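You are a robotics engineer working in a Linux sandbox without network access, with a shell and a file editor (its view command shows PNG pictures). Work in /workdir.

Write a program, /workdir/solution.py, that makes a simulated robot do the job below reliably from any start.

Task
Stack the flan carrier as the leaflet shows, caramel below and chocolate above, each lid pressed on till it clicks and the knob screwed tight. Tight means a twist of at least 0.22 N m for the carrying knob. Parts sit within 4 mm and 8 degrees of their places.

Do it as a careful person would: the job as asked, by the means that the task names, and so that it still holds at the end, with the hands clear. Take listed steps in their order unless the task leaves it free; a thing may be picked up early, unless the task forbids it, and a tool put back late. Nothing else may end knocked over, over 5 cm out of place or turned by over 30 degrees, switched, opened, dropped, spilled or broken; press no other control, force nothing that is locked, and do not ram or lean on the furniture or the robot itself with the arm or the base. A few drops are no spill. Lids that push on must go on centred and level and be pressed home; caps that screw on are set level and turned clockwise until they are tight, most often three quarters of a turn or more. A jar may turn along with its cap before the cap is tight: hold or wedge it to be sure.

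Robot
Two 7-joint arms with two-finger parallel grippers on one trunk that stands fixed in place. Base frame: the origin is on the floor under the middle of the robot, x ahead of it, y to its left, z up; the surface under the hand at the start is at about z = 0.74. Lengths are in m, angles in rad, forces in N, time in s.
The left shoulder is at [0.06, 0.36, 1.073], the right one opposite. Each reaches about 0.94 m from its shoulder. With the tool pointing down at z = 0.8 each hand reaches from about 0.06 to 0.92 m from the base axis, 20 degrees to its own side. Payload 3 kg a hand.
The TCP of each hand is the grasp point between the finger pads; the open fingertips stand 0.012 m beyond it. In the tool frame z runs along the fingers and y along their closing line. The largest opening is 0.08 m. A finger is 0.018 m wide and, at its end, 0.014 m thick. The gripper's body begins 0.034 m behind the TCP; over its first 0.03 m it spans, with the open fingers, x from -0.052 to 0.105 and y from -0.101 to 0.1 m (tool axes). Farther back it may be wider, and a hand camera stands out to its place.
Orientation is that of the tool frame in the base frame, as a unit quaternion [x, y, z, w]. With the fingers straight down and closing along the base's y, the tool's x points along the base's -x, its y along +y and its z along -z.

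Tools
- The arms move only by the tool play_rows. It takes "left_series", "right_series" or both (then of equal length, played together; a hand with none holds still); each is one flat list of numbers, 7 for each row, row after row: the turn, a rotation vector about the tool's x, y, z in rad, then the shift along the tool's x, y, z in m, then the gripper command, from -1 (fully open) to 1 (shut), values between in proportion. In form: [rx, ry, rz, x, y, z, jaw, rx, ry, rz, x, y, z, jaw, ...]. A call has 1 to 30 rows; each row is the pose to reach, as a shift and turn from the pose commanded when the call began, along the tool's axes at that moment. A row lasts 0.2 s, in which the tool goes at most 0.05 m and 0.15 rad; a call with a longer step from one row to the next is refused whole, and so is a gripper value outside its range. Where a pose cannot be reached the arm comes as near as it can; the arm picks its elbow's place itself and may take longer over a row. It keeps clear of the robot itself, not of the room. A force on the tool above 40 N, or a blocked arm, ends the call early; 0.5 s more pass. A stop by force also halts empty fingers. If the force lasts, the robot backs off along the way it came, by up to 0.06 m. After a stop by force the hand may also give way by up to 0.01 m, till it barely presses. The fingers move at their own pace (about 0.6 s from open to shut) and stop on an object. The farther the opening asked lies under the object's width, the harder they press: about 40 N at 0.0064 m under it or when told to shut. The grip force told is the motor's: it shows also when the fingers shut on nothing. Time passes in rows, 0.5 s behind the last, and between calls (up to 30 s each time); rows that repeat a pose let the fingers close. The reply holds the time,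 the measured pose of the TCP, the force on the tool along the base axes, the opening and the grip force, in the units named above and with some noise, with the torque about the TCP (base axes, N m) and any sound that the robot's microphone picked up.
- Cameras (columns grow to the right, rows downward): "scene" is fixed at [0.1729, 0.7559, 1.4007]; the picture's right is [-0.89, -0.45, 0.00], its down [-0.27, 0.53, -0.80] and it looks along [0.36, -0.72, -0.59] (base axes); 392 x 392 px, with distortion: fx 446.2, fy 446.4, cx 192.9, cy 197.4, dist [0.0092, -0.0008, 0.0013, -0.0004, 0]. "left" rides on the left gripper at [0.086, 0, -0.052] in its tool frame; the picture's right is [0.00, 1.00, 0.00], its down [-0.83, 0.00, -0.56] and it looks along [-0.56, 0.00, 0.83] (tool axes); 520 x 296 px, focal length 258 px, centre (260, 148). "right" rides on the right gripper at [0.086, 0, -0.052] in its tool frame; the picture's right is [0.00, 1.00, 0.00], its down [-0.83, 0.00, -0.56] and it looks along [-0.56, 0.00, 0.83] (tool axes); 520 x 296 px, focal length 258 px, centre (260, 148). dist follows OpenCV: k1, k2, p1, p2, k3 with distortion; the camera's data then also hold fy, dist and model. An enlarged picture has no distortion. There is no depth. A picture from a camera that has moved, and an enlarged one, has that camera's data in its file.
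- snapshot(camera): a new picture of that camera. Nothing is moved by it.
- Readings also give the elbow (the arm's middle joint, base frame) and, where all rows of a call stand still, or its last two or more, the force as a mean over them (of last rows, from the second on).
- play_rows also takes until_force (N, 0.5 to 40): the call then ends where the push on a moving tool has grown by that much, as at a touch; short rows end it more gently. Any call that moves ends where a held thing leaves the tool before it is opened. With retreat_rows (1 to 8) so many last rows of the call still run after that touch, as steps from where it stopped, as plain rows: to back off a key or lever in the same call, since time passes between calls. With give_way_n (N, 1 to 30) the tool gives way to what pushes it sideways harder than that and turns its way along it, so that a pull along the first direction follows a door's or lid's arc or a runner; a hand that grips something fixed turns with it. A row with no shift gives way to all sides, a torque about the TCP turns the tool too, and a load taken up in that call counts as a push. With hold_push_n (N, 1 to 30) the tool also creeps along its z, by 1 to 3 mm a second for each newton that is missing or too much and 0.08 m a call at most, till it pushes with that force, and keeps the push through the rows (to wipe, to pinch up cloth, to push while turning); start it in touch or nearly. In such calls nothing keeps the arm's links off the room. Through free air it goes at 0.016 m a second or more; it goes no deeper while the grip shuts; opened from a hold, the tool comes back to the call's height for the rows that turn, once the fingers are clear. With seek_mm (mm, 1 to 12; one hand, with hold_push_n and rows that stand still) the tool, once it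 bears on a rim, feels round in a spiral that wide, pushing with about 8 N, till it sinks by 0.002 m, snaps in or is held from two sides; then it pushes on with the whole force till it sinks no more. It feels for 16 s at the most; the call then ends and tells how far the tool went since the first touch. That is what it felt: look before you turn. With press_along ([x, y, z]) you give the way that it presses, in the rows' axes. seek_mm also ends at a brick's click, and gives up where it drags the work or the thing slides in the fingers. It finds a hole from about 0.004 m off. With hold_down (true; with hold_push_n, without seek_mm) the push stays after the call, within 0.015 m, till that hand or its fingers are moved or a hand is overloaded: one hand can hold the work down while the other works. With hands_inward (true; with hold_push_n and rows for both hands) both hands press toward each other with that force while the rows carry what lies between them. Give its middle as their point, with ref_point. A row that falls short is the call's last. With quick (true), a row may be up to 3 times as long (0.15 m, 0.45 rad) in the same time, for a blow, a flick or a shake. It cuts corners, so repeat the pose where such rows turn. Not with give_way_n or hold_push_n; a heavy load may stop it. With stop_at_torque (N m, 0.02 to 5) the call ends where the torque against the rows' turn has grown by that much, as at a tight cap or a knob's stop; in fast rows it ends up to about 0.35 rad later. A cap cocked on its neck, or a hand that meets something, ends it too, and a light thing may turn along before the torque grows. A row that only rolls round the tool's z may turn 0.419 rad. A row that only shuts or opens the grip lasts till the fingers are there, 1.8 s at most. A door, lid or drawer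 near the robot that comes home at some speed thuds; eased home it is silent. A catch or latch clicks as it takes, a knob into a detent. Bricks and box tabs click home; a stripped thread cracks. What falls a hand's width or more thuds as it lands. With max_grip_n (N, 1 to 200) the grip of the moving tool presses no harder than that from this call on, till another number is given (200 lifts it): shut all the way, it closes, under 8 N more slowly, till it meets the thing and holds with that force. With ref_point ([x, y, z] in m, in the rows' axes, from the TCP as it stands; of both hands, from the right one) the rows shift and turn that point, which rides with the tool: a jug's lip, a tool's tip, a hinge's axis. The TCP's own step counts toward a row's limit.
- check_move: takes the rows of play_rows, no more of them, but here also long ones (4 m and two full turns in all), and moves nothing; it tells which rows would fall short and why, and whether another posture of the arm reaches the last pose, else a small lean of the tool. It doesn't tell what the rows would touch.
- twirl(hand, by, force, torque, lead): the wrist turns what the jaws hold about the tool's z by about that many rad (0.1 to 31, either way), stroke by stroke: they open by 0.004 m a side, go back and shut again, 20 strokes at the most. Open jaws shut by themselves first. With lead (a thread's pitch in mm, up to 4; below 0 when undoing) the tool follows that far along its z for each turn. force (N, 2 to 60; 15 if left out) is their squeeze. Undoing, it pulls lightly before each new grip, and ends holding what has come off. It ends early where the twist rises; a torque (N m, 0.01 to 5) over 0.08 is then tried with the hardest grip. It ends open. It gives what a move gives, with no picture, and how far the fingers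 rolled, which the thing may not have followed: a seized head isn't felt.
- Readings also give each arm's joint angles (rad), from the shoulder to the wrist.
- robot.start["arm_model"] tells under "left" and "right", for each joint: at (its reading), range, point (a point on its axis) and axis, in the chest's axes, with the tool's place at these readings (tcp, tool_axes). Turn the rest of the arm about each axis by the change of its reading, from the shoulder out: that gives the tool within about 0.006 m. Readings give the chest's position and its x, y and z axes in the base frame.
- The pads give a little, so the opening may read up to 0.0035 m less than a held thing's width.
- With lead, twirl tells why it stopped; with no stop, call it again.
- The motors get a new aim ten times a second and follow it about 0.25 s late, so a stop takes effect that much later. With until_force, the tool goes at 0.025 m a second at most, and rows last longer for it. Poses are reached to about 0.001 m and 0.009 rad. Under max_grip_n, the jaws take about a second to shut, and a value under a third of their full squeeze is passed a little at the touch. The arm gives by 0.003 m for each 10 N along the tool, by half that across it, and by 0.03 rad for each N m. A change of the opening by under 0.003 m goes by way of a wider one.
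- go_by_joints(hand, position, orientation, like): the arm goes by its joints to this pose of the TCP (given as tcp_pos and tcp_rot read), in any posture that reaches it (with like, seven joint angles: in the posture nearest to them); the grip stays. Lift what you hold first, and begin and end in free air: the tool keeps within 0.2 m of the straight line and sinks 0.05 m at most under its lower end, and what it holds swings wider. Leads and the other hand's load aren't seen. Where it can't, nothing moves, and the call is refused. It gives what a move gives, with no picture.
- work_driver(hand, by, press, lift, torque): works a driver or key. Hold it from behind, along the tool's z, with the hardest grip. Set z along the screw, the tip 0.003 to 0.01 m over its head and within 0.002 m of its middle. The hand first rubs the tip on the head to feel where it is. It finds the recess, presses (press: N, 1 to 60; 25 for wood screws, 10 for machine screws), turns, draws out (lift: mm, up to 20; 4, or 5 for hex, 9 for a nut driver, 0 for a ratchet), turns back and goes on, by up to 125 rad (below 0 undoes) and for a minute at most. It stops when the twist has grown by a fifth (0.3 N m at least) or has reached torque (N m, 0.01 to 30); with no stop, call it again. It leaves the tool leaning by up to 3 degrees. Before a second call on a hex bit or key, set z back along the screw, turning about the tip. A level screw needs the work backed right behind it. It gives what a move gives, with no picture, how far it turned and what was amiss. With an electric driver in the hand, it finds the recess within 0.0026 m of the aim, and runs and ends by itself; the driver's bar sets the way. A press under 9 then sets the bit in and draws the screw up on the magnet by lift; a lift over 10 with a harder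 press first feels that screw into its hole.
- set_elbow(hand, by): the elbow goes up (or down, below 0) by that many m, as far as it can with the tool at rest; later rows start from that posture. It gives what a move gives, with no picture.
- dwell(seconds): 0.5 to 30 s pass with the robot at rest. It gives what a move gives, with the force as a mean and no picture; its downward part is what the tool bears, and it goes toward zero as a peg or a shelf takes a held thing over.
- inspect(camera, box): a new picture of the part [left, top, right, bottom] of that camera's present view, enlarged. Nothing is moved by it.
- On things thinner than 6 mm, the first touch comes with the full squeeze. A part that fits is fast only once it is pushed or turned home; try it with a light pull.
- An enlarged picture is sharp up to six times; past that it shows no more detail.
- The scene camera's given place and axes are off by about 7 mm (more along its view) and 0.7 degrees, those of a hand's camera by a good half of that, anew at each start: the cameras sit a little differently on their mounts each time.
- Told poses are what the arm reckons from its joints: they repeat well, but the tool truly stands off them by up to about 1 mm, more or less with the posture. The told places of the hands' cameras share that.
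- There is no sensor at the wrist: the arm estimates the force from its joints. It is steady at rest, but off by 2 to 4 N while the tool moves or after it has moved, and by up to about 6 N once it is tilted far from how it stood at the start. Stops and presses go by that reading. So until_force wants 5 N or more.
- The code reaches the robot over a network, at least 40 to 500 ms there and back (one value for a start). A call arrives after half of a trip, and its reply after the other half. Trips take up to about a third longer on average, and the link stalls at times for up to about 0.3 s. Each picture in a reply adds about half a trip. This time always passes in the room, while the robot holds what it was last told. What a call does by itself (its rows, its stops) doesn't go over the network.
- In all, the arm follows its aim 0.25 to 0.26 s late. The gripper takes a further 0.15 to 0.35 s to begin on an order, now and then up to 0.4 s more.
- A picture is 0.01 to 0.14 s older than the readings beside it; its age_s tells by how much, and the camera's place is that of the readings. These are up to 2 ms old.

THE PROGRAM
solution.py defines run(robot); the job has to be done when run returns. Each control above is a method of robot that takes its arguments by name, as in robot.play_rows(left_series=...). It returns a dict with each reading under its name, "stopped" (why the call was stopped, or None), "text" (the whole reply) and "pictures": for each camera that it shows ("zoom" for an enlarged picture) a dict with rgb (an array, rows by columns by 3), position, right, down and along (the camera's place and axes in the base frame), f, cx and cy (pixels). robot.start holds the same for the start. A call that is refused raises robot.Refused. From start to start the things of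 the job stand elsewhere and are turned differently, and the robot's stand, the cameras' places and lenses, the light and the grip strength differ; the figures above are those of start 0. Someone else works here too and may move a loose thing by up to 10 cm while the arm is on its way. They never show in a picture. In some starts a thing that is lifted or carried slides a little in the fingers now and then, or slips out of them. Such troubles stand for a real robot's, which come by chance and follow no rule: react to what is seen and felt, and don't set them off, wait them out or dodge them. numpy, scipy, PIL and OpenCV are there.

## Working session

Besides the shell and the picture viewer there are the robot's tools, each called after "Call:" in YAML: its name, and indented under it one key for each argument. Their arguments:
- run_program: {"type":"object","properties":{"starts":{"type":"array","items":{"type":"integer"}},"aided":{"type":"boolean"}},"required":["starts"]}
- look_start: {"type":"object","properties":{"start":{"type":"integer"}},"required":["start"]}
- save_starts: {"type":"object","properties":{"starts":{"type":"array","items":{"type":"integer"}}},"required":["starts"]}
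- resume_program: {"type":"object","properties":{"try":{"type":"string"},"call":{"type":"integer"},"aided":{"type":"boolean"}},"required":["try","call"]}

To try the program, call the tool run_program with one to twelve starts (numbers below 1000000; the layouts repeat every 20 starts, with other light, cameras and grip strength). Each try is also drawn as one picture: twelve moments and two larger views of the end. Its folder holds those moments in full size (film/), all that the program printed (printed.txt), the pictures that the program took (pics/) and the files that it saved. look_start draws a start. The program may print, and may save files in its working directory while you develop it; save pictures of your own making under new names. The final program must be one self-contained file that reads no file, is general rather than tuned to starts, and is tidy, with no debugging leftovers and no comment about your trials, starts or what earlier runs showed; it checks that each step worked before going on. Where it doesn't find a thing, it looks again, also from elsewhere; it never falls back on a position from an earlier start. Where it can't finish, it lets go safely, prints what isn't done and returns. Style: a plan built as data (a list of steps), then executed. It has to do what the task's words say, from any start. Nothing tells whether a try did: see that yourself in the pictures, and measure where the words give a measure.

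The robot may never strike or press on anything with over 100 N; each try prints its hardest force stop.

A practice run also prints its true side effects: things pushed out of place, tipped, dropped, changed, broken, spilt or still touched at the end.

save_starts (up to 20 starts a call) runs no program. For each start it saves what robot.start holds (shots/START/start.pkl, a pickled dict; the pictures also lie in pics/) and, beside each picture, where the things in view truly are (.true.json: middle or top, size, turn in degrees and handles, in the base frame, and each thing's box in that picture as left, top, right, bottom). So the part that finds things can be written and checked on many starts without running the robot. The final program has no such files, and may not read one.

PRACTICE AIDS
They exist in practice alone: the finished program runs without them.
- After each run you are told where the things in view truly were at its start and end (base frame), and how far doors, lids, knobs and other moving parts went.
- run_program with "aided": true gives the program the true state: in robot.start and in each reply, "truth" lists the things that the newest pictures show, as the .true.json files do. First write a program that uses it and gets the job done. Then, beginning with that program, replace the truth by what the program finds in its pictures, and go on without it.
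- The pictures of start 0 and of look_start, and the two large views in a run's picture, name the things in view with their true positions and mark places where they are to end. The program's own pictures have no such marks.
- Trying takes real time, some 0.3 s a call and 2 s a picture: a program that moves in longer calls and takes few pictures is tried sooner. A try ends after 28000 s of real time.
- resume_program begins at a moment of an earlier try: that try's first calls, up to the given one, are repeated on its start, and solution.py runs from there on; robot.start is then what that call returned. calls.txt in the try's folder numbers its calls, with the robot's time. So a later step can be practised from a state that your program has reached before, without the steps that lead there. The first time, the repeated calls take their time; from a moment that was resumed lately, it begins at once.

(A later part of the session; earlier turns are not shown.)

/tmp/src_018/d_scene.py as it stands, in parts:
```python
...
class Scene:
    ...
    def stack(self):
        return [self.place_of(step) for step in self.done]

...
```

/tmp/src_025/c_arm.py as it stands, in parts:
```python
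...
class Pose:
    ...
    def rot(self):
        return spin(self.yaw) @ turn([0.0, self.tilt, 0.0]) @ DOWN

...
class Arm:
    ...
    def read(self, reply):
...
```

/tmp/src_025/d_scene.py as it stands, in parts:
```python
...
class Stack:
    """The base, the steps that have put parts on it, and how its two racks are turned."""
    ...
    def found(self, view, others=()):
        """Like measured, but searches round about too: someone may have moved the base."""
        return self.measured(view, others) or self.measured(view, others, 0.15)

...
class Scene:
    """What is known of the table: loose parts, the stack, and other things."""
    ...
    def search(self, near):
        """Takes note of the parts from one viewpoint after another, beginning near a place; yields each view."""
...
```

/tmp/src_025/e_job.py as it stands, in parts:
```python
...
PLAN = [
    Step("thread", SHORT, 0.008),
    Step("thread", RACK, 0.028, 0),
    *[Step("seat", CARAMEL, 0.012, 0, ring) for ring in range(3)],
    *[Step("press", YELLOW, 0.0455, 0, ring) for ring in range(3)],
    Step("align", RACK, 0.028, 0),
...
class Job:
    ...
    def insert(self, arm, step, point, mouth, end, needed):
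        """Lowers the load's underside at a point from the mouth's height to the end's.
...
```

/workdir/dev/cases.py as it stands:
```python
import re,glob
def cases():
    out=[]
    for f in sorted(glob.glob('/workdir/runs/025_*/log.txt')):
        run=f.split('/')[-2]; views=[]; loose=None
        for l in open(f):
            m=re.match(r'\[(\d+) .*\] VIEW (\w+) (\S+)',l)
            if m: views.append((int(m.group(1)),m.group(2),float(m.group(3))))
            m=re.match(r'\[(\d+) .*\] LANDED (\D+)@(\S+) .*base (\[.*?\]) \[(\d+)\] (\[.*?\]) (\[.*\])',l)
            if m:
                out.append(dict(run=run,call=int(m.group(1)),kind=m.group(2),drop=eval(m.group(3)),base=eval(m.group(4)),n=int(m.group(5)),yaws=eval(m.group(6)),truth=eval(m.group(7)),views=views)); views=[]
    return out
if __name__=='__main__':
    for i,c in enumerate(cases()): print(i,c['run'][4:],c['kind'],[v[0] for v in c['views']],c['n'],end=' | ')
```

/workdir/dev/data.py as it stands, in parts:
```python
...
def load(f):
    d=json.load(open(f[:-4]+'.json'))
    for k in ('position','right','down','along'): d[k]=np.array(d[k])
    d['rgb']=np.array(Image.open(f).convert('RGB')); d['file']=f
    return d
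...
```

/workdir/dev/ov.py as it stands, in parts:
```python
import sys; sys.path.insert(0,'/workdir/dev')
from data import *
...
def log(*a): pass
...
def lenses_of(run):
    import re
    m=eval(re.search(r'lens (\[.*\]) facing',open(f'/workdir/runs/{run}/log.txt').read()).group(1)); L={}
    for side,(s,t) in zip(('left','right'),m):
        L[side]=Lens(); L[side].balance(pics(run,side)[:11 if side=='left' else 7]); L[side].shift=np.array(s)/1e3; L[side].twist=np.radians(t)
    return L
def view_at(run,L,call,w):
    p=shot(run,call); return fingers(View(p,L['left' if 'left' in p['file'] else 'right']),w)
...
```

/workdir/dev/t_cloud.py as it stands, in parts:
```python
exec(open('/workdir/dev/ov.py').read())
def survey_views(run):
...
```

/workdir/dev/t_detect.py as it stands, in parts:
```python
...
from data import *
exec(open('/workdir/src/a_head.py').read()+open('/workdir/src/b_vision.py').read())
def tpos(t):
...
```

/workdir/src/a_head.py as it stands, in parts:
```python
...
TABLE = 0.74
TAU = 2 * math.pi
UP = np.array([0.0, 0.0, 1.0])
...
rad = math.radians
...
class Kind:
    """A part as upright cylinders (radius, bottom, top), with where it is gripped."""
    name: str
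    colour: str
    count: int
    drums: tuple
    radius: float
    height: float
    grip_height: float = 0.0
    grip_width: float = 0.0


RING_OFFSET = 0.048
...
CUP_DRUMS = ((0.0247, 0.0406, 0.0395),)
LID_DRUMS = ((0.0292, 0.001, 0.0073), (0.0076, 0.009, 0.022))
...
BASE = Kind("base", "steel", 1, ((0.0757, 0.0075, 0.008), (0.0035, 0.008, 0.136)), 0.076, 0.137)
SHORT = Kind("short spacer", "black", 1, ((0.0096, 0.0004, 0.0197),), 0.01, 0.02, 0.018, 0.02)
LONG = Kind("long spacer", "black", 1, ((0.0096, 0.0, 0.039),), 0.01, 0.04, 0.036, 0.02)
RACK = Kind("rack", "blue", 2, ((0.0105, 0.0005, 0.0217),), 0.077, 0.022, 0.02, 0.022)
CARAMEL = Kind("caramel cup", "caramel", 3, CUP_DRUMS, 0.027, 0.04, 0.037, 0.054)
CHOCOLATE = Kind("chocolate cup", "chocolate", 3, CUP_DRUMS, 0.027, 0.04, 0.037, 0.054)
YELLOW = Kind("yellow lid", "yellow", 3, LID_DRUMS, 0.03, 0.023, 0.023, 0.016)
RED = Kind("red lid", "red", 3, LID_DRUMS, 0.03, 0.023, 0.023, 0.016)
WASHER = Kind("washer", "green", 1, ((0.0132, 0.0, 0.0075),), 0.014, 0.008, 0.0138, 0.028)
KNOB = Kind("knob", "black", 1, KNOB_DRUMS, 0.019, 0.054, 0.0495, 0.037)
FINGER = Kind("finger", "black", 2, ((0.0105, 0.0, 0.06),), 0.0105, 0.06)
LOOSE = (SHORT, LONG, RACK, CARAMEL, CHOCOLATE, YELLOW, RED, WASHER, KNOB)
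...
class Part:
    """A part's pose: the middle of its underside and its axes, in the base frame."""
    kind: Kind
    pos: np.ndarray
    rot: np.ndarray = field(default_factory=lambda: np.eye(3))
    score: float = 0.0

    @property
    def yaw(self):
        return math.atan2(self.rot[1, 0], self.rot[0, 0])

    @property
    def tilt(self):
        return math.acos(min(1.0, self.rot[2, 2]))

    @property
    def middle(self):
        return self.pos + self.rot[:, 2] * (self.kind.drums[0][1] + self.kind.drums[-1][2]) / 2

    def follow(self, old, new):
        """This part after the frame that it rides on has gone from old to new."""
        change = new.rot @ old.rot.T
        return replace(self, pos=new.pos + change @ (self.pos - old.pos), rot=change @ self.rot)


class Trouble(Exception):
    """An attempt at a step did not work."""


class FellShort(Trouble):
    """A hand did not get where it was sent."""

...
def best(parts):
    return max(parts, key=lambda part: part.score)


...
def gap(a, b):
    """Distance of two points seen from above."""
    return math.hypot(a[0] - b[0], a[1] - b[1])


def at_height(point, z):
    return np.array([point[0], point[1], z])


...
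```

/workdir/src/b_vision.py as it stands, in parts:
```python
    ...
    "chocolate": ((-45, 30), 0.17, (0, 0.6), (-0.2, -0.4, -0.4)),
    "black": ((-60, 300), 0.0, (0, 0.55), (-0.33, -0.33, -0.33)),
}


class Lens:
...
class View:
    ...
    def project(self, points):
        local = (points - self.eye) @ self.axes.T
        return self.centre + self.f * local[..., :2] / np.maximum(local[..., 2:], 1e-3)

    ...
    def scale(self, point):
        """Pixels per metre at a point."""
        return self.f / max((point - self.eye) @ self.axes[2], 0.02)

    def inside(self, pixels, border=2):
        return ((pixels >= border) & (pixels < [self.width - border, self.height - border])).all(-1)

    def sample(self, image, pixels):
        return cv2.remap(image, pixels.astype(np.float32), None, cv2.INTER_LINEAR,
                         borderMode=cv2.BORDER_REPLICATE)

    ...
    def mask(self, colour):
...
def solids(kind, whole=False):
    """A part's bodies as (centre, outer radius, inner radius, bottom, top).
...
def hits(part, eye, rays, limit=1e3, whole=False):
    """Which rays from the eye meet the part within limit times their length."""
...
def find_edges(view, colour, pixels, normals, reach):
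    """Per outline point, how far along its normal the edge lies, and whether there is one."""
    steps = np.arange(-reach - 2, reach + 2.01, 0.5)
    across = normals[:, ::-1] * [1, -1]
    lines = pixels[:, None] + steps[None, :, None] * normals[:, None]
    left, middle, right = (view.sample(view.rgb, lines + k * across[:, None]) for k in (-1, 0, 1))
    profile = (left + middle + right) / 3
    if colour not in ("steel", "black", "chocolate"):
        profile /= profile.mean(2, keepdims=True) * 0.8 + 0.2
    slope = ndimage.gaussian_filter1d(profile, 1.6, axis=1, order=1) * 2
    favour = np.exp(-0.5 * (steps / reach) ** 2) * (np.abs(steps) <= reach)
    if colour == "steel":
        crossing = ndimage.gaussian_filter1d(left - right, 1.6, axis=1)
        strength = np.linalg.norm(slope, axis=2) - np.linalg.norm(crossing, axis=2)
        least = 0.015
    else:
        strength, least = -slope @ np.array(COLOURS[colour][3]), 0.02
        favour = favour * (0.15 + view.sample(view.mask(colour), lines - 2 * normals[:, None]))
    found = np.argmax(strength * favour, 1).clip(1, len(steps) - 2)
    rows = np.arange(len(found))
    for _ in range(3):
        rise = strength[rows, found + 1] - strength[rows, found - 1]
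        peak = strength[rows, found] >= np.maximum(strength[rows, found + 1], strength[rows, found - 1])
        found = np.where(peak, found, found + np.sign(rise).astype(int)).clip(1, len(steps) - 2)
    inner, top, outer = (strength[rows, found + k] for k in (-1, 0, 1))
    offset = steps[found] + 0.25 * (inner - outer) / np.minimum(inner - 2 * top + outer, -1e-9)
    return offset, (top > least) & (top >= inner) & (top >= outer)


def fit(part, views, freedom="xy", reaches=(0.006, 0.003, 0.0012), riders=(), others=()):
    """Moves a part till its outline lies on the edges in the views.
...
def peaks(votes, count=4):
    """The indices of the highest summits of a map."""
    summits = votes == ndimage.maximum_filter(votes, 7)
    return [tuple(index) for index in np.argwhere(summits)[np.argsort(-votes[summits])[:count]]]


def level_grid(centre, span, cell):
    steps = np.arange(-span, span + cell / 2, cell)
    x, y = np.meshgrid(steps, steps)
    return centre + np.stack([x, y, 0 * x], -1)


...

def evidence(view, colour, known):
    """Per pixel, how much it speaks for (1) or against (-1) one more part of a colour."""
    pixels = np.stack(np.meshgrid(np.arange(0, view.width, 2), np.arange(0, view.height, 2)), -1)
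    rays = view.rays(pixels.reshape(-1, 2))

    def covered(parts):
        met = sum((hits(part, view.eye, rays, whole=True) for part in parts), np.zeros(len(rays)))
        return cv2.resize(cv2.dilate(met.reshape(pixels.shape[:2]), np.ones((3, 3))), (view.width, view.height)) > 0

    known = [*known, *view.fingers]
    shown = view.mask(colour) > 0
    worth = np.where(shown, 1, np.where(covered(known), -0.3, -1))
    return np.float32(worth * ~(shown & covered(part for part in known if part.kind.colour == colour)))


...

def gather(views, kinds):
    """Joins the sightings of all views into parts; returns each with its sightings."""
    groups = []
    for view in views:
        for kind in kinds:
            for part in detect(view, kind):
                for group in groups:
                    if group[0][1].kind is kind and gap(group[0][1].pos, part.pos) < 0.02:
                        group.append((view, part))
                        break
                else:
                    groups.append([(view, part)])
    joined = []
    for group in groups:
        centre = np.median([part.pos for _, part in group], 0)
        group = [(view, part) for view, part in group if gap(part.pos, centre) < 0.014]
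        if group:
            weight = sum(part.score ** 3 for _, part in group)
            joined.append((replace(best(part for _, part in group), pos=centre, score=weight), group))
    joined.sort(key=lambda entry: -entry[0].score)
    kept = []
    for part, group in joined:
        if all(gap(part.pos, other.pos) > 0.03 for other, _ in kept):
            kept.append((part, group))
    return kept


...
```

```bash
cat /tmp/bash_jobs.1000/e77e19f664dc/stdout /tmp/bash_jobs.1000/e77e19f664dc/stderr | cut -c1-200
```

```text
    loose rack [0.686 0.369] 0.69 joint 0.96
0 025_start40 rack [('cup rack', (0.532, 0.071, 0.765), 16)] 88s
    [0.531 0.083 0.762] -> [0.533 0.085 0.765] tilt 5 score 0.64
    [0.583 0.087 0.77 ] -> [0.559 0.08  0.764] tilt 147 score 0.27
    [0.511 0.039 0.742] -> [0.537 0.07  0.717] tilt 146 score 0.33
    loose yellow lid [ 0.604 -0.197] 1.00 joint 1.00
    loose yellow lid [ 0.684 -0.096] 2.00 joint 1.00
2 025_start41 yellow lid [('flan lid', (0.593, 0.167, 0.801), 11)] 10s
    [0.594 0.166 0.786] -> [0.59  0.166 0.799] tilt 9 score 0.97
    [0.786 0.154 0.798] -> [0.776 0.164 0.786] tilt 142 score 0.46
    [0.766 0.234 0.906] -> [0.759 0.231 0.908] tilt 31 score 0.25
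    loose short spacer [ 0.539 -0.063] 1.91 joint 1.00
    loose long spacer [ 0.512 -0.15 ] 0.85 joint 0.90
    loose long spacer [ 0.654 -0.379] 0.51 joint 0.66
9 025_start42 knob [] 13s
    [0.789 0.109 0.774] -> [0.8   0.109 0.761] tilt 118 score 0.58
    [0.745 0.149 0.81 ] -> [0.742 0.136 0.818] tilt 122 score 0.48
    [0.789 0.193 0.758] -> [0.782 0.181 0.769] tilt 52 score 0.61
    loose long spacer [ 0.539 -0.013] 0.45 joint 0.42
    loose short spacer [ 0.539 -0.063] 2.89 joint 1.00
    loose short spacer [0.903 0.053] 0.41 joint 0.30
10 025_start42 long spacer [('long spacer', (0.547, -0.01, 0.749), 90)] 5s
    [ 0.552 -0.009  0.742] -> [ 0.55  -0.01   0.744] tilt 104 score 0.81
    [0.768 0.091 0.794] -> [0.776 0.092 0.785] tilt 112 score 0.47
    [0.736 0.127 0.826] -> [0.727 0.118 0.835] tilt 92 score 0.50
    loose red lid [ 0.781 -0.119] 1.00 joint 1.00
    loose red lid [0.557 0.155] 2.92 joint 0.66
    loose red lid [ 0.443 -0.031] 1.00 joint 0.98
    loose red lid [ 0.645 -0.283] 0.58 joint 0.80
12 025_start42 red lid [('flan lid', (0.557, 0.156, 0.757), 11)] 8s
    [0.558 0.159 0.742] -> [0.559 0.157 0.745] tilt 174 score 0.97
    [0.806 0.091 0.838] -> [0.809 0.079 0.825] tilt 11 score 0.31
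    [0.806 0.067 0.798] -> [0.818 0.078 0.803] tilt 87 score 0.47
    loose rack [0.78  0.495] 1.32 joint 0.95
14 025_start42 rack [('cup rack', (0.617, 0.064, 0.751), 180)] 126s
    [0.615 0.069 0.766] -> [0.62  0.055 0.754] tilt 179 score 0.81
    [0.591 0.121 0.762] -> [0.597 0.117 0.751] tilt 47 score 0.17
    [0.631 0.109 0.762] -> [0.614 0.078 0.769] tilt 122 score 0.25
    loose yellow lid [ 0.65  -0.028] 1.43 joint 0.93
    loose yellow lid [ 0.473 -0.124] 1.00 joint 1.00
    loose yellow lid [ 0.736 -0.243] 2.00 joint 1.00
16 025_start44 yellow lid [('flan lid', (0.647, -0.028, 0.757), 12)] 6s
    [0.87  0.114 0.742] -> [0.858 0.101 0.754] tilt 128 score 0.43
    loose yellow lid [ 0.65  -0.028] 2.43 joint 0.75
    loose yellow lid [ 0.716 -0.077] 1.74 joint 0.71
17 025_start44 yellow lid [('flan lid', (0.714, -0.073, 0.756), 9), ('flan lid', (0.647, -0.028, 0.757), 12)] 8s
    [0.653 0.006 0.774] -> [ 0.661 -0.006  0.761] tilt 86 score 0.40
22 025_start44 knob [] 12s
    [0.706 0.036 0.882] -> [0.707 0.034 0.89 ] tilt 2 score 0.47
    [0.67  0.052 0.838] -> [0.664 0.042 0.834] tilt 17 score 0.36
    [0.674 0.068 0.81 ] -> [0.671 0.061 0.823] tilt 33 score 0.38
    loose yellow lid [ 0.51  -0.153] 1.00 joint 1.00
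    loose yellow lid [0.632 0.184] 1.27 joint 0.41
27 025_start46 yellow lid [('flan lid', (0.632, 0.178, 0.754), 145)] 8s
    [0.631 0.177 0.75 ] -> [0.631 0.175 0.755] tilt 147 score 0.99
    [0.775 0.125 0.742] -> [0.763 0.116 0.749] tilt 125 score 0.44
    [0.719 0.105 0.81 ] -> [0.72  0.106 0.797] tilt 124 score 0.39
29 025_start46 rack [('cup rack', (0.63, 0.281, 0.791), 0)] 141s
    [0.641 0.276 0.79 ] -> [0.642 0.279 0.774] tilt 179 score 0.77
    [0.685 0.228 0.782] -> [0.655 0.259 0.776] tilt 56 score 0.20
    [0.693 0.308 0.778] -> [0.663 0.282 0.77 ] tilt 175 score 0.24
    loose short spacer [0.986 0.156] 0.41 joint 0.45
    loose short spacer [0.644 0.294] 0.53 joint 0.38
    loose short spacer [0.998 0.198] 0.41 joint 0.57
    loose knob [0.479 0.011] 0.76 joint 0.86
30 025_start46 knob [] 9s
    [0.62  0.249 0.79 ] -> [0.633 0.256 0.78 ] tilt 129 score 0.47
    [0.532 0.017 0.742] -> [0.534 0.024 0.739] tilt 122 score 0.59
    [0.388 0.205 0.742] -> [0.379 0.193 0.755] tilt 53 score 0.70
    loose short spacer [0.986 0.135] 0.47 joint 0.42
    loose short spacer [ 1.077 -0.047] 0.72 joint 0.63
    loose short spacer [1.077 0.105] 0.42 joint 0.37
    loose short spacer [1.073 0.134] 0.50 joint 0.49
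    loose short spacer [0.974 0.044] 0.48 joint 0.41
    loose short spacer [0.972 0.222] 0.41 joint 0.83
    loose short spacer [ 0.486 -0.393] 0.46 joint 0.77
35 025_start47 knob [] 7s
    [ 0.693 -0.151  0.742] -> [ 0.69  -0.16   0.755] tilt 86 score 0.84
    loose short spacer [0.535 0.586] 0.45 joint 0.85
    loose long spacer [ 0.369 -0.111] 2.82 joint 1.00
36 025_start47 long spacer [('short spacer', (0.7, 0.485, 0.749), 90), ('long spacer', (0.369, -0.109, 0.76), 0)] 6s
    [ 0.612 -0.14   0.814] -> [ 0.62  -0.148  0.806] tilt 76 score 0.55
    [ 0.32  -0.188  0.906] -> [ 0.322 -0.192  0.915] tilt 78 score 0.43
    [ 0.52  -0.14   0.742] -> [ 0.525 -0.134  0.738] tilt 135 score 0.49
    loose rack [0.695 0.416] 0.69 joint 0.91
40 025_start47 rack [('cup rack', (0.51, 0.165, 0.799), 0)] 139s
    [0.511 0.176 0.798] -> [0.511 0.177 0.798] tilt 1 score 0.80
    [0.483 0.132 0.786] -> [0.509 0.162 0.799] tilt 173 score 0.24
    [0.507 0.136 0.842] -> [0.505 0.167 0.82 ] tilt 40 score 0.26
    loose red lid [ 0.682 -0.187] 0.97 joint 1.00
    loose red lid [ 0.822 -0.14 ] 0.53 joint 0.71
44 025_start48 red lid [('flan lid', (0.589, 0.145, 0.797), 0), ('flan lid', (0.534, 0.084, 0.798), 0), ('flan lid', (0.51, 0.164, 0.797), 0), ('flan lid', (0.503, 0.166, 0.863), 9)] 6s
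    [0.498 0.171 0.854] -> [0.506 0.168 0.849] tilt 172 score 0.98
    [0.706 0.159 0.842] -> [0.718 0.165 0.837] tilt 37 score 0.46
    loose long spacer [0.532 0.582] 0.50 joint 0.83
    loose short spacer [0.502 0.586] 0.40 joint 0.62
54 025_start56 knob [] 14s
    [0.42  0.108 0.758] -> [0.406 0.099 0.756] tilt 106 score 0.58
    [0.388 0.092 0.742] -> [0.398 0.1   0.751] tilt 78 score 0.86
    [0.552 0.076 0.742] -> [0.559 0.079 0.73 ] tilt 159 score 0.33
    loose caramel cup [0.679 0.288] 2.56 joint 1.00
    loose caramel cup [0.46  0.119] 1.91 joint 1.00
56 025_start57 caramel cup [('caramel flan cup', (0.516, 0.227, 0.766), 77)] 4s
    loose washer [0.566 0.028] 0.98 joint 0.93
    loose washer [ 1.059 -0.202] 0.57 joint 0.55
60 025_start57 washer [] 2s
    loose short spacer [1.085 0.185] 0.47 joint 0.49
    loose short spacer [1.171 0.18 ] 0.46 joint 0.61
61 025_start57 knob [] 14s
    [ 0.533 -0.054  0.742] -> [ 0.544 -0.044  0.755] tilt 91 score 0.86
    [0.669 0.106 0.822] -> [0.676 0.117 0.812] tilt 105 score 0.35
    [0.581 0.062 0.862] -> [0.578 0.075 0.873] tilt 153 score 0.32
    loose red lid [ 0.6   -0.048] 0.99 joint 1.00
    loose red lid [ 0.78  -0.184] 0.99 joint 1.00
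71 025_start59 red lid [('flan lid', (0.604, 0.15, 0.797), 0), ('flan lid', (0.548, 0.09, 0.797), 0), ('flan lid', (0.629, 0.071, 0.797), 0), ('flan lid', (0.604, 0.108, 0.878), 37)] 13s
    [0.599 0.119 0.866] -> [0.595 0.107 0.867] tilt 153 score 0.90
    [ 0.799 -0.049  0.746] -> [ 0.812 -0.04   0.759] tilt 155 score 0.42
    [0.763 0.115 0.838] -> [0.775 0.118 0.825] tilt 129 score 0.29
```

View /tmp/m.png

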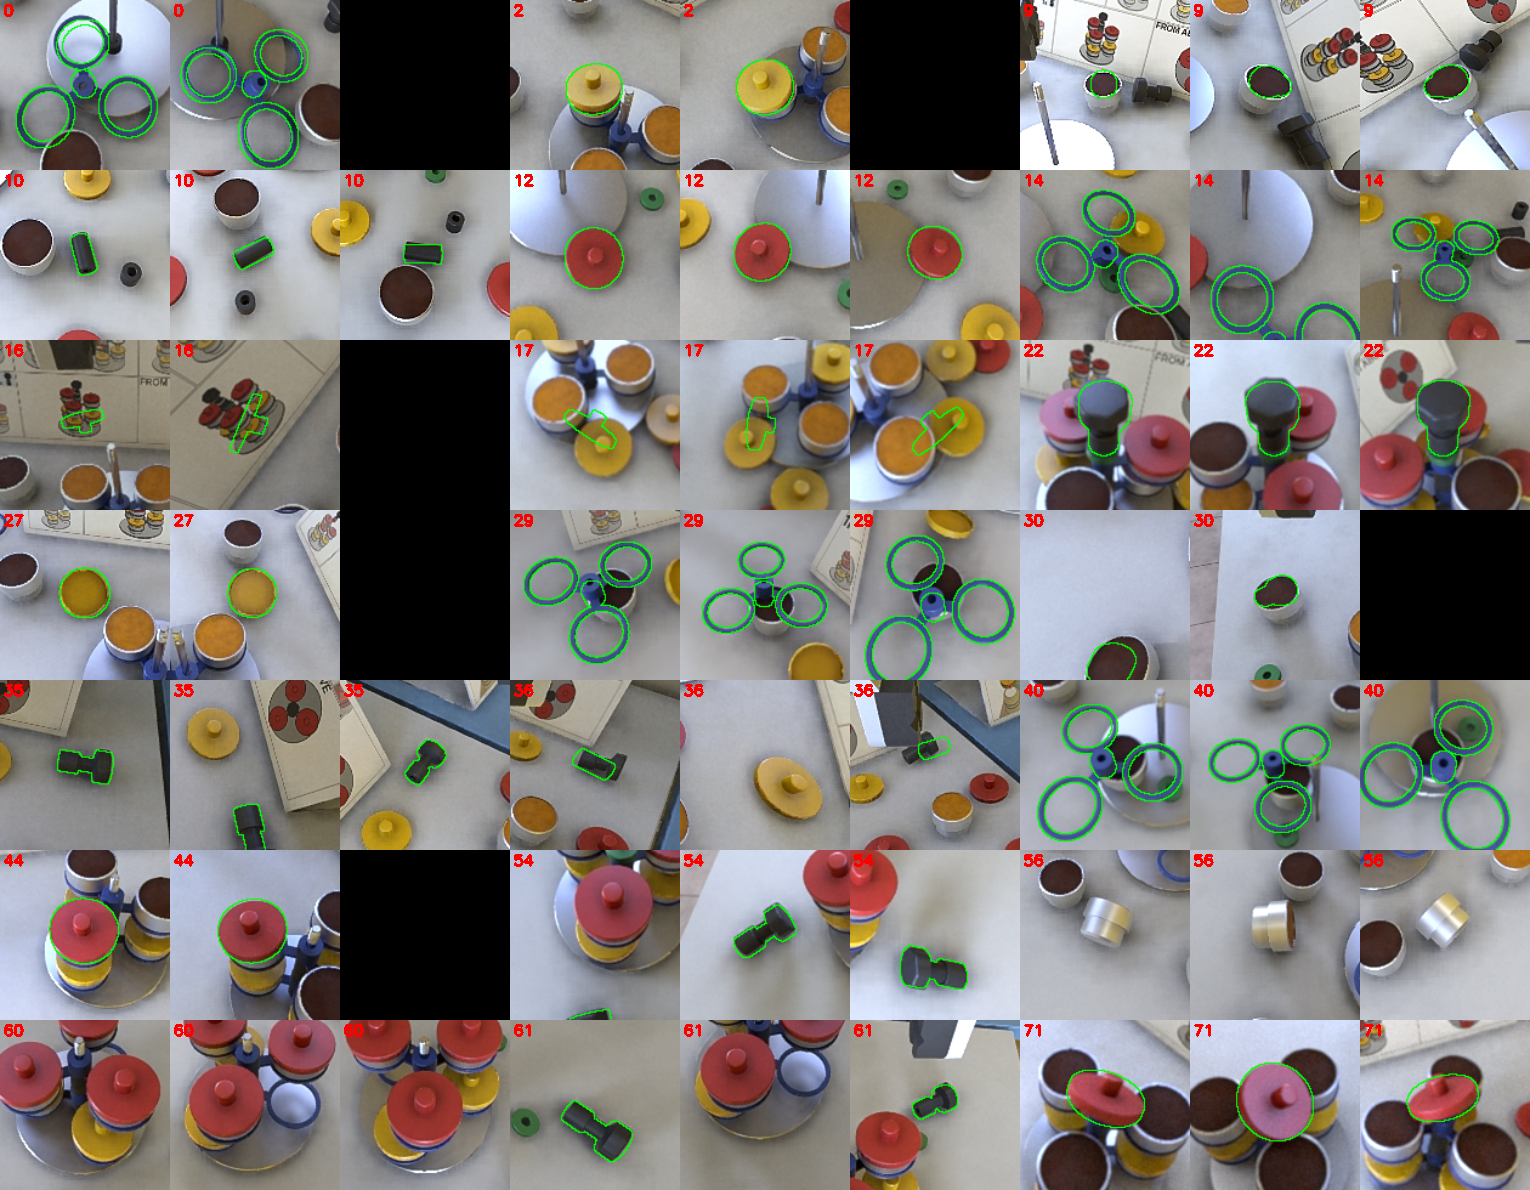

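```bash
cd /workdir; python - <<'E'
def edit(path, pairs):
    s=open(path).read()
    for a,b in pairs:
        assert s.count(a)==1,(path,a[:60],s.count(a))
        s=s.replace(a,b)
    open(path,'w').write(s)

edit('src/a_head.py',[
('''    """A part as upright cylinders (radius, bottom, top), with where it is gripped."""''',
 '''    """A part as upright cylinders (radius, bottom, top), with where it is gripped.

    waist is the height of its widest section, by which it is taken when it has toppled.
    """'''),
('''    grip_width: float = 0.0
''','''    grip_width: float = 0.0
    waist: float = 0.0
'''),
("0.01, 0.02, 0.018, 0.02)","0.01, 0.02, 0.018, 0.02, 0.01)"),
("0.01, 0.04, 0.036, 0.02)","0.01, 0.04, 0.036, 0.02, 0.02)"),
('"caramel", 3, CUP_DRUMS, 0.027, 0.04, 0.037, 0.054)','"caramel", 3, CUP_DRUMS, 0.027, 0.04, 0.037, 0.054, 0.03)'),
('"chocolate", 3, CUP_DRUMS, 0.027, 0.04, 0.037, 0.054)','"chocolate", 3, CUP_DRUMS, 0.027, 0.04, 0.037, 0.054, 0.03)'),
('"yellow", 3, LID_DRUMS, 0.03, 0.023, 0.023, 0.016)','"yellow", 3, LID_DRUMS, 0.03, 0.023, 0.023, 0.016, 0.004)'),
('"red", 3, LID_DRUMS, 0.03, 0.023, 0.023, 0.016)','"red", 3, LID_DRUMS, 0.03, 0.023, 0.023, 0.016, 0.004)'),
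("0.014, 0.008, 0.0138, 0.028)","0.014, 0.008, 0.0138, 0.028, 0.004)"),
("0.019, 0.054, 0.0495, 0.037)","0.019, 0.054, 0.0495, 0.037, 0.046)"),
('''    @property
    def tilt(self):
        return math.acos(min(1.0, self.rot[2, 2]))

    @property
    def middle(self):
        return self.pos + self.rot[:, 2] * (self.kind.drums[0][1] + self.kind.drums[-1][2]) / 2
''','''    @property
    def axis(self):
        return self.rot[:, 2]

    @property
    def tilt(self):
        return math.atan2(math.hypot(*self.axis[:2]), self.axis[2])

    @property
    def toppled(self):
        return self.tilt > rad(50)

    @property
    def middle(self):
        return self.pos + self.axis * (self.kind.drums[0][1] + self.kind.drums[-1][2]) / 2

    @property
    def grip_point(self):
        return self.pos + self.axis * (self.kind.waist if self.toppled else self.kind.grip_height)

    @property
    def grip_width(self):
        return 2 * self.kind.radius if self.toppled else self.kind.grip_width
'''),
])

s=open('src/b_vision.py').read()
i,j=s.index('def evidence('),s.index('def gather(')
s=s[:i]+s[j:]
new='''# ---------------------------------------------------------------- parts that have fallen

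def evidence(view, colour, known):
    """Per pixel, how much it speaks for (1) or against (-1) one more part of a colour."""
    pixels = np.stack(np.meshgrid(np.arange(0, view.width, 2), np.arange(0, view.height, 2)), -1)
    rays = view.rays(pixels.reshape(-1, 2))

    def covered(parts):
        met = sum((hits(part, view.eye, rays, whole=True) for part in parts), np.zeros(len(rays)))
        met = cv2.dilate(met.reshape(pixels.shape[:2]), np.ones((3, 3)))
        return cv2.resize(met, (view.width, view.height)) > 0

    known = [*known, *view.fingers]
    alike = DARK if colour in DARK else (colour,)
    shown = view.mask(colour) > 0
    worth = np.where(shown, 1, np.where(covered(known), -0.3, -1))
    return np.float32(worth * ~(shown & covered(part for part in known if part.kind.colour in alike)))


def suspects(views, worths, around):
    """The points round a place on which the evidence of most views meets, low ones first."""
    level = level_grid(at_height(around, TABLE), 0.2, 0.004)
    grid = np.stack([level + z * UP for z in np.arange(0.002, 0.17, 0.004)])
    votes = np.zeros(grid.shape[:3])
    for view, worth in zip(views, worths):
        pixels = view.project(grid.reshape(-1, len(level), 3))
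        votes += (view.sample(worth, pixels).clip(0) * view.inside(pixels)).reshape(votes.shape)
    votes = ndimage.gaussian_filter(votes ** 3, 2, mode="constant")
    votes *= 1 - 2 * np.abs(grid[..., 2] - TABLE - 0.025)
    return [grid[index] for index in peaks(votes, 20) if votes[index] > 0.5]


def underside(part):
    """The height of a part's lowest point over the table."""
    return min((part.pos + part.rot @ centre)[2] + z * part.axis[2] - outer * math.sin(part.tilt)
               for centre, outer, _, *ends in solids(part.kind, True) for z in ends) - TABLE


def pose_at(kind, point, views, worths):
    """The pose of any tilt, near a point, in which a part best covers the evidence for it.

    No part sinks into the table, and a toppled one lies on it or on the base plate.
    """
    size = math.hypot(kind.radius, kind.height / 2)
    square = level_grid(np.zeros(3), 1.4 * size, size / (25 if kind is RACK else 14))[..., :2]
    windows = []
    for view, worth in zip(views, worths):
        pixels = view.project(point) + square * view.scale(point)
        values = (view.sample(worth, pixels) * view.inside(pixels)).ravel()
        windows.append((view.eye, view.rays(pixels.reshape(-1, 2)), values.clip(0), (-values).clip(0)))

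    def posed(values):
        part = Part(kind, point + values[:3] * size, Rotation.from_euler("ZYZ", values[3:]).as_matrix())
        part.pos = 2 * part.pos - part.middle
        common, total = 0.0, 1.0
        for eye, rays, pro, contra in windows:
            facing = kind.drums is not CUP_DRUMS or (eye - part.middle) @ part.axis > 0
            met = hits(part, eye, rays) & facing
            common, total = common + pro[met].sum(), total + pro.sum() + contra[met].sum()
        low = underside(part)
        return replace(part, score=common / total - 30 * max(0, -low, (low - 0.008) * part.toppled))

    shifts = [(-0.45, 0.45)] * 3
    return best(posed(differential_evolution(
        lambda values: -posed(values).score, [*shifts, (0, TAU), tilts, (0, TAU / 3)],
        maxiter=40, popsize=6, polish=False, seed=0).x) for tilts in ((0, rad(50)), (rad(50), math.pi)))


# ---------------------------------------------------------------- the survey

'''
s=s.replace('def gather(',new+'def gather(')
s=s.replace('''    "black": ((-60, 300), 0.0, (0, 0.55), (-0.33, -0.33, -0.33)),
}
''','''    "black": ((-60, 300), 0.0, (0, 0.55), (-0.33, -0.33, -0.33)),
}
DARK = ("chocolate", "black")
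''').replace('''if colour not in ("steel", "black", "chocolate"):''','''if colour not in ("steel", *DARK):''')
open('src/b_vision.py','w').write(s)
E
cat > dev/t_stray.py <<'E'
import sys,time,re; sys.path.insert(0,'/workdir/dev')
exec(open('/workdir/dev/ov.py').read())
from cases import cases
K={k.name:k for k in LOOSE}
C=cases(); LL={}
STEPS=[s for s in PLAN if s.action in('thread','seat','press')]
def setup(c):
    run=c['run']
    if run not in LL: LL[run]=lenses_of(run)
    views=[view_at(run,LL[run],call,w) for call,side,w in c['views']]
    sc=Scene.__new__(Scene); sc.loose=[]; sc.phantoms=[]; sc.cloud=np.load(f'/workdir/runs/{run}/cloud.npy'); sc.centre=np.array(c['base'])
    steps=[]
    for l in open(f'/workdir/runs/{run}/log.txt'):
        if int(l[1:].split()[0])>c['views'][0][0]: break
        if '] loose ' in l:
            sc.loose=[Part(K[n.strip()],np.array([float(x),float(y),TABLE]),score=float(s)) for n,x,y,s in re.findall(r'([a-z ]+)@([-\d.]+),([-\d.]+):([\d.]+)',l.split('] loose ')[1])]
        m=re.search(r'\] held \D+@([-\d.]+),([-\d.]+)',l)
        if m: sc.loose=[p for p in sc.loose if gap(p.pos,[float(v) for v in m.groups()])>0.02]
        m=re.search(r'== (\w+) (\D+) (\w+)$',l.strip())
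        if m:
            key=[s for s in STEPS if (s.action,s.kind.name,str(s.ring))==m.groups()]
            if key:
                st=key[0] if key[0].kind is not RACK else key[int(any(s.kind is LONG for s in steps))]
                if st not in steps: steps.append(st)
        if 'SKIPPED' in l and steps: steps.pop()
    sc.stack=Stack(Part(BASE,np.array(c['base'])),tuple(c['yaws']),tuple(steps[:c['n']]))
    for v in views:
        st=sc.stack.found(v)
        if st: sc.stack=st; break
    return sc,views
def sil(view,part,im):
    px=np.stack(np.meshgrid(np.arange(view.width),np.arange(view.height)),-1)
    m=hits(part,view.eye,view.rays(px.reshape(-1,2)),whole=True).reshape(px.shape[:2]).astype(np.uint8)
    im[(cv2.dilate(m,np.ones((3,3)))-m)>0]=(0,255,0)
if __name__=='__main__':
  for i in map(int,sys.argv[1:]):
    c=C[i]; kind=K[c['kind']]; t0=time.time()
    sc,views=setup(c); point=np.array(c['drop'])
    known=[*sc.stack.parts,*(p for p in sc.loose if p.kind is not kind and p.score>0.8)]
    worths=[evidence(v,kind.colour,known) for v in views]
    tree=cKDTree(sc.cloud); out=[]
    for p in [p for p in suspects(views,worths,point) if tree.query(p)[0]>0.015][:1 if kind is RACK else 4]:
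        r=pose_at(kind,p,views,worths)
        if r.score<0.55: out.append(f'({r.score:.2f})'); continue
        txt=f'{(r.pos+r.axis*kind.height/2).round(3)} t{math.degrees(r.tilt):.0f} s{r.score:.2f}'
        if not r.toppled:
            r=fit(r,views,'xyzabc' if kind is RACK else 'xyzab',others=known); txt=f'{(r.pos+r.axis*kind.height/2).round(3)} t{math.degrees(r.tilt):.0f} low{underside(r)*1e3:.0f} e{r.score:.2f} '+txt[txt.index(' t'):]
        out.append(txt)
    print(i,kind.name,[(t[1],t[2]) for t in c['truth'] if kind.name.split()[-1] in t[0]][-2:],f'{time.time()-t0:.0f}s','\n      ',' | '.join(out),flush=True)
E
export OMP_NUM_THREADS=1; (timeout 560 python dev/t_stray.py 0 2 9 10 12 14 16 17 22 27 30 35 > /tmp/a.txt 2>&1 &) ; timeout 560 python dev/t_stray.py 29 36 44 54 56 60 61 71 8 11 15 28 42 45 > /tmp/b.txt 2>&1; sleep 15; cat /tmp/a.txt /tmp/b.txt
```

```text
0 rack [((0.532, 0.071, 0.765), 16)] 24s 
       [0.53  0.084 0.766] t16 low1 e0.94  t14 s0.82
2 yellow lid [((0.593, 0.167, 0.801), 11)] 13s 
       [0.59  0.166 0.8  ] t8 low46 e0.91  t28 s0.85 | [ 0.683 -0.095  0.752] t1 low1 e1.00  t30 s0.58 | (0.48) | (0.50)
9 knob [] 20s 
       [0.794 0.109 0.767] t115 s0.60 | (0.42) | (0.44)
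10 long spacer [((0.547, -0.01, 0.749), 90)] 9s 
       [ 0.549 -0.01   0.75 ] t89 s0.82 | [ 0.538 -0.063  0.741] t1 low-19 e0.76  t1 s0.65 | (0.44) | (0.36)
12 red lid [((0.557, 0.156, 0.757), 11)] 16s 
       [0.557 0.157 0.758] t11 low2 e0.98  t10 s0.96 | [ 0.451 -0.012  0.755] t177 s0.87 | (0.31) | (0.43)
14 rack [((0.617, 0.064, 0.751), 180)] 35s 
       [0.62  0.054 0.77 ] t1 low19 e0.86  t3 s0.70
16 yellow lid [((0.647, -0.028, 0.757), 12)] 9s 
       [ 0.648 -0.028  0.757] t12 low0 e0.95  t20 s0.94 | [ 0.735 -0.242  0.753] t1 low2 e1.00  t10 s0.71 | [ 0.473 -0.125  0.75 ] t0 low-1 e1.00  t1 s0.99
17 yellow lid [((0.714, -0.073, 0.756), 9), ((0.647, -0.028, 0.757), 12)] 10s 
       [ 0.648 -0.028  0.757] t14 low-1 e0.89  t11 s0.89 | [ 0.715 -0.073  0.756] t7 low3 e0.86  t1 s0.69 | (0.45)
22 knob [] 27s 
       (0.38) | (0.42) | (0.39) | (0.49)
27 yellow lid [((0.632, 0.178, 0.754), 145)] 13s 
       [0.63  0.176 0.755] t146 s0.99 | (0.39) | (0.28) | [ 0.522 -0.178  0.712] t11 low-44 e0.91  t16 s0.97
29 rack [((0.63, 0.281, 0.791), 0)] 35s 
       [0.642 0.279 0.79 ] t0 low39 e0.86  t2 s0.76
36 long spacer [((0.7, 0.485, 0.749), 90), ((0.369, -0.109, 0.76), 0)] 9s 
       [ 0.369 -0.11   0.761] t0 low1 e1.00  t0 s0.97 | (0.38) | (0.54) | (0.38)
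44 red lid [((0.51, 0.164, 0.797), 0), ((0.503, 0.166, 0.863), 9)] 11s 
       [0.504 0.168 0.862] t10 low107 e0.94  t34 s0.60 | (0.43) | (0.51) | (0.38)
54 knob [] 28s 
       [0.405 0.101 0.761] t98 s0.62 | (0.35) | (0.32) | (0.38)
56 caramel cup [((0.516, 0.227, 0.766), 77)] 6s 
       [0.679 0.288 0.761] t1 low0 e1.00  t6 s0.93 | [0.46  0.121 0.761] t1 low0 e1.00  t1 s0.97
60 washer [] 4s 
       [0.564 0.032 0.755] t141 s0.76
61 knob [] 23s 
       [ 0.544 -0.042  0.758] t91 s0.86 | (0.27) | (0.46) | (0.40)
71 red lid [((0.629, 0.071, 0.797), 0), ((0.604, 0.108, 0.878), 37)] 17s 
       [0.602 0.109 0.876] t36 low111 e0.62  t32 s0.91 | (0.45) | (0.48) | [ 0.604 -0.055  0.742] t1 low-9 e1.00  t5 s0.98
8 short spacer [((0.536, -0.063, 0.75), 0)] 5s 
       [ 0.536 -0.062  0.752] t1 low2 e0.96  t5 s0.91 | (0.45) | (0.43) | (0.37)
11 washer [((0.62, 0.077, 0.744), 0)] 1s 
       [0.621 0.077 0.747] t169 s0.90
15 caramel cup [((0.6, 0.038, 0.76), 0), ((0.655, 0.03, 0.771), 3)] 5s 
       [0.601 0.038 0.759] t1 low-1 e1.00  t0 s0.92
28 long spacer [((0.692, -0.163, 0.76), 0)] 12s 
       [ 0.691 -0.164  0.761] t0 low1 e1.00  t1 s0.98 | (0.36) | (0.34) | (0.30)
42 caramel cup [((0.489, 0.132, 0.778), 22)] 9s 
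       [ 0.516 -0.007  0.761] t2 low0 e1.00  t3 s0.97 | [0.488 0.134 0.779] t20 low11 e1.00  t22 s0.99 | [0.678 0.314 0.762] t0 low1 e1.00  t7 s0.92 | (0.46)
45 short spacer [((0.599, -0.048, 0.758), 0)] 7s 
       [ 0.601 -0.05   0.757] t179 s0.93 | (0.34) | (0.33) | (0.24)
```

```bash
cd /workdir; python - <<'E'
s=open('src/b_vision.py').read()
i,j=s.index('    def posed(values):'),s.index('# ---------------------------------------------------------------- the survey')
s=s[:i]+'''    def posed(values):
        part = Part(kind, point + values[:3] * size, Rotation.from_euler("ZYZ", values[3:]).as_matrix())
        part.pos = 2 * part.pos - part.middle
        low = underside(part)
        part.pos[2] += np.clip(low, 0, 0.008 if part.toppled else 1) - low
        common, total = 0.0, 1.0
        for eye, rays, pro, contra in windows:
            facing = kind.drums is not CUP_DRUMS or (eye - part.middle) @ part.axis > 0
            met = hits(part, eye, rays) & facing
            common, total = common + pro[met].sum(), total + pro.sum() + contra[met].sum()
        return replace(part, score=common / total)

    ranges = [(0, 50), (50, 90), (90, 170)][:1 if kind is RACK else 2 if len(kind.drums) == 1 else 3]
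    return best(posed(differential_evolution(
        lambda values: -posed(values).score, [(-0.5, 0.5)] * 3 + [(0, 8), np.radians(tilts), (0, 3)],
        maxiter=50, popsize=8, tol=0.005, polish=False, seed=0).x) for tilts in ranges)


'''+s[j:]
open('src/b_vision.py','w').write(s)
s=open('dev/t_stray.py').read()
s=s.replace("if tree.query(p)[0]>0.015]","if tree.query(p)[0]>0.015 and sum(v.inside(v.project(p),10) for v in views)>1]").replace("else 4]","else 3]")
open('dev/t_stray.py','w').write(s)
E
export OMP_NUM_THREADS=1; (timeout 560 python dev/t_stray.py 0 2 9 10 12 16 17 22 27 30 35 > /tmp/a.txt 2>&1 &) ; timeout 560 python dev/t_stray.py 29 36 44 54 56 60 61 71 8 11 15 28 42 45 > /tmp/b.txt 2>&1; sleep 15; cat /tmp/a.txt /tmp/b.txt
```

```text
0 rack [((0.532, 0.071, 0.765), 16)] 19s 
       [0.53  0.084 0.766] t16 low1 e0.93  t7 s0.64
2 yellow lid [((0.593, 0.167, 0.801), 11)] 20s 
       [0.59  0.166 0.8  ] t8 low46 e0.90  t31 s0.86 | [ 0.683 -0.095  0.752] t1 low1 e1.00  t30 s0.60 | (0.49)
9 knob [] 43s 
       [0.796 0.106 0.767] t72 s0.64 | (0.44) | (0.45)
10 long spacer [((0.547, -0.01, 0.749), 90)] 10s 
       [ 0.548 -0.01   0.75 ] t90 s0.83 | [ 0.538 -0.063  0.741] t1 low-19 e0.76  t1 s0.66 | (0.45)
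12 red lid [((0.557, 0.156, 0.757), 11)] 26s 
       [0.557 0.157 0.758] t11 low2 e0.97  t10 s0.97 | (0.32) | (0.44)
16 yellow lid [((0.647, -0.028, 0.757), 12)] 13s 
       [ 0.648 -0.028  0.757] t12 low0 e0.95  t18 s0.94 | [ 0.709 -0.21   0.777] t92 s0.75
17 yellow lid [((0.714, -0.073, 0.756), 9), ((0.647, -0.028, 0.757), 12)] 21s 
       [ 0.648 -0.028  0.757] t14 low-1 e0.89  t9 s0.89 | [ 0.715 -0.073  0.756] t7 low2 e0.86  t3 s0.69 | (0.50)
22 knob [] 47s 
       (0.41) | (0.43) | (0.39)
27 yellow lid [((0.632, 0.178, 0.754), 145)] 20s 
       [0.626 0.169 0.768] t37 low2 e0.92  t32 s0.99 | (0.40) | (0.29)
35 knob [] 20s 
       [ 0.69  -0.159  0.756] t84 s0.85 | (0.21) | (0.31) | (0.34)
29 rack [((0.63, 0.281, 0.791), 0)] 27s 
       [0.642 0.279 0.79 ] t0 low39 e0.86  t1 s0.80
36 long spacer [((0.7, 0.485, 0.749), 90), ((0.369, -0.109, 0.76), 0)] 9s 
       [ 0.369 -0.11   0.761] t0 low1 e1.00  t1 s0.97 | (0.38) | [ 0.613 -0.154  0.813] t69 low57 e0.47  t50 s0.55
44 red lid [((0.51, 0.164, 0.797), 0), ((0.503, 0.166, 0.863), 9)] 13s 
       [0.504 0.168 0.863] t10 low107 e0.90  t38 s0.62 | (0.44) | (0.52)
54 knob [] 42s 
       [0.403 0.1   0.76 ] t95 s0.66 | (0.36) | (0.34)
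56 caramel cup [((0.516, 0.227, 0.766), 77)] 6s 
       [0.679 0.288 0.761] t1 low0 e1.00  t6 s0.93 | [0.46  0.121 0.761] t1 low0 e1.00  t2 s0.98
60 washer [] 3s 
       [0.566 0.028 0.744] t17 low-4 e0.94  t39 s0.77
61 knob [] 45s 
       [ 0.545 -0.039  0.761] t97 s0.87 | (0.27) | (0.47)
71 red lid [((0.629, 0.071, 0.797), 0), ((0.604, 0.108, 0.878), 37)] 26s 
       [0.602 0.109 0.876] t36 low111 e0.60  t29 s0.92 | (0.47) | (0.49)
8 short spacer [((0.536, -0.063, 0.75), 0)] 5s 
       [ 0.536 -0.062  0.752] t1 low2 e0.96  t4 s0.91 | (0.45) | (0.43)
11 washer [((0.62, 0.077, 0.744), 0)] 2s 
       [0.622 0.077 0.744] t7 low-2 e1.00  t7 s0.91
15 caramel cup [((0.6, 0.038, 0.76), 0), ((0.655, 0.03, 0.771), 3)] 4s 
       [0.601 0.038 0.759] t1 low-1 e1.00  t2 s0.92
28 long spacer [((0.692, -0.163, 0.76), 0)] 14s 
       [ 0.691 -0.164  0.761] t0 low1 e1.00  t0 s0.98 | (0.37) | (0.34)
42 caramel cup [((0.489, 0.132, 0.778), 22)] 8s 
       [ 0.516 -0.007  0.761] t2 low0 e1.00  t3 s0.98 | [0.488 0.134 0.779] t20 low11 e1.00  t24 s0.99 | [0.678 0.314 0.762] t0 low1 e1.00  t8 s0.93
45 short spacer [((0.599, -0.048, 0.758), 0)] 6s 
       [ 0.6   -0.049  0.758] t1 low8 e0.98  t2 s0.93 | (0.34) | (0.33)
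```

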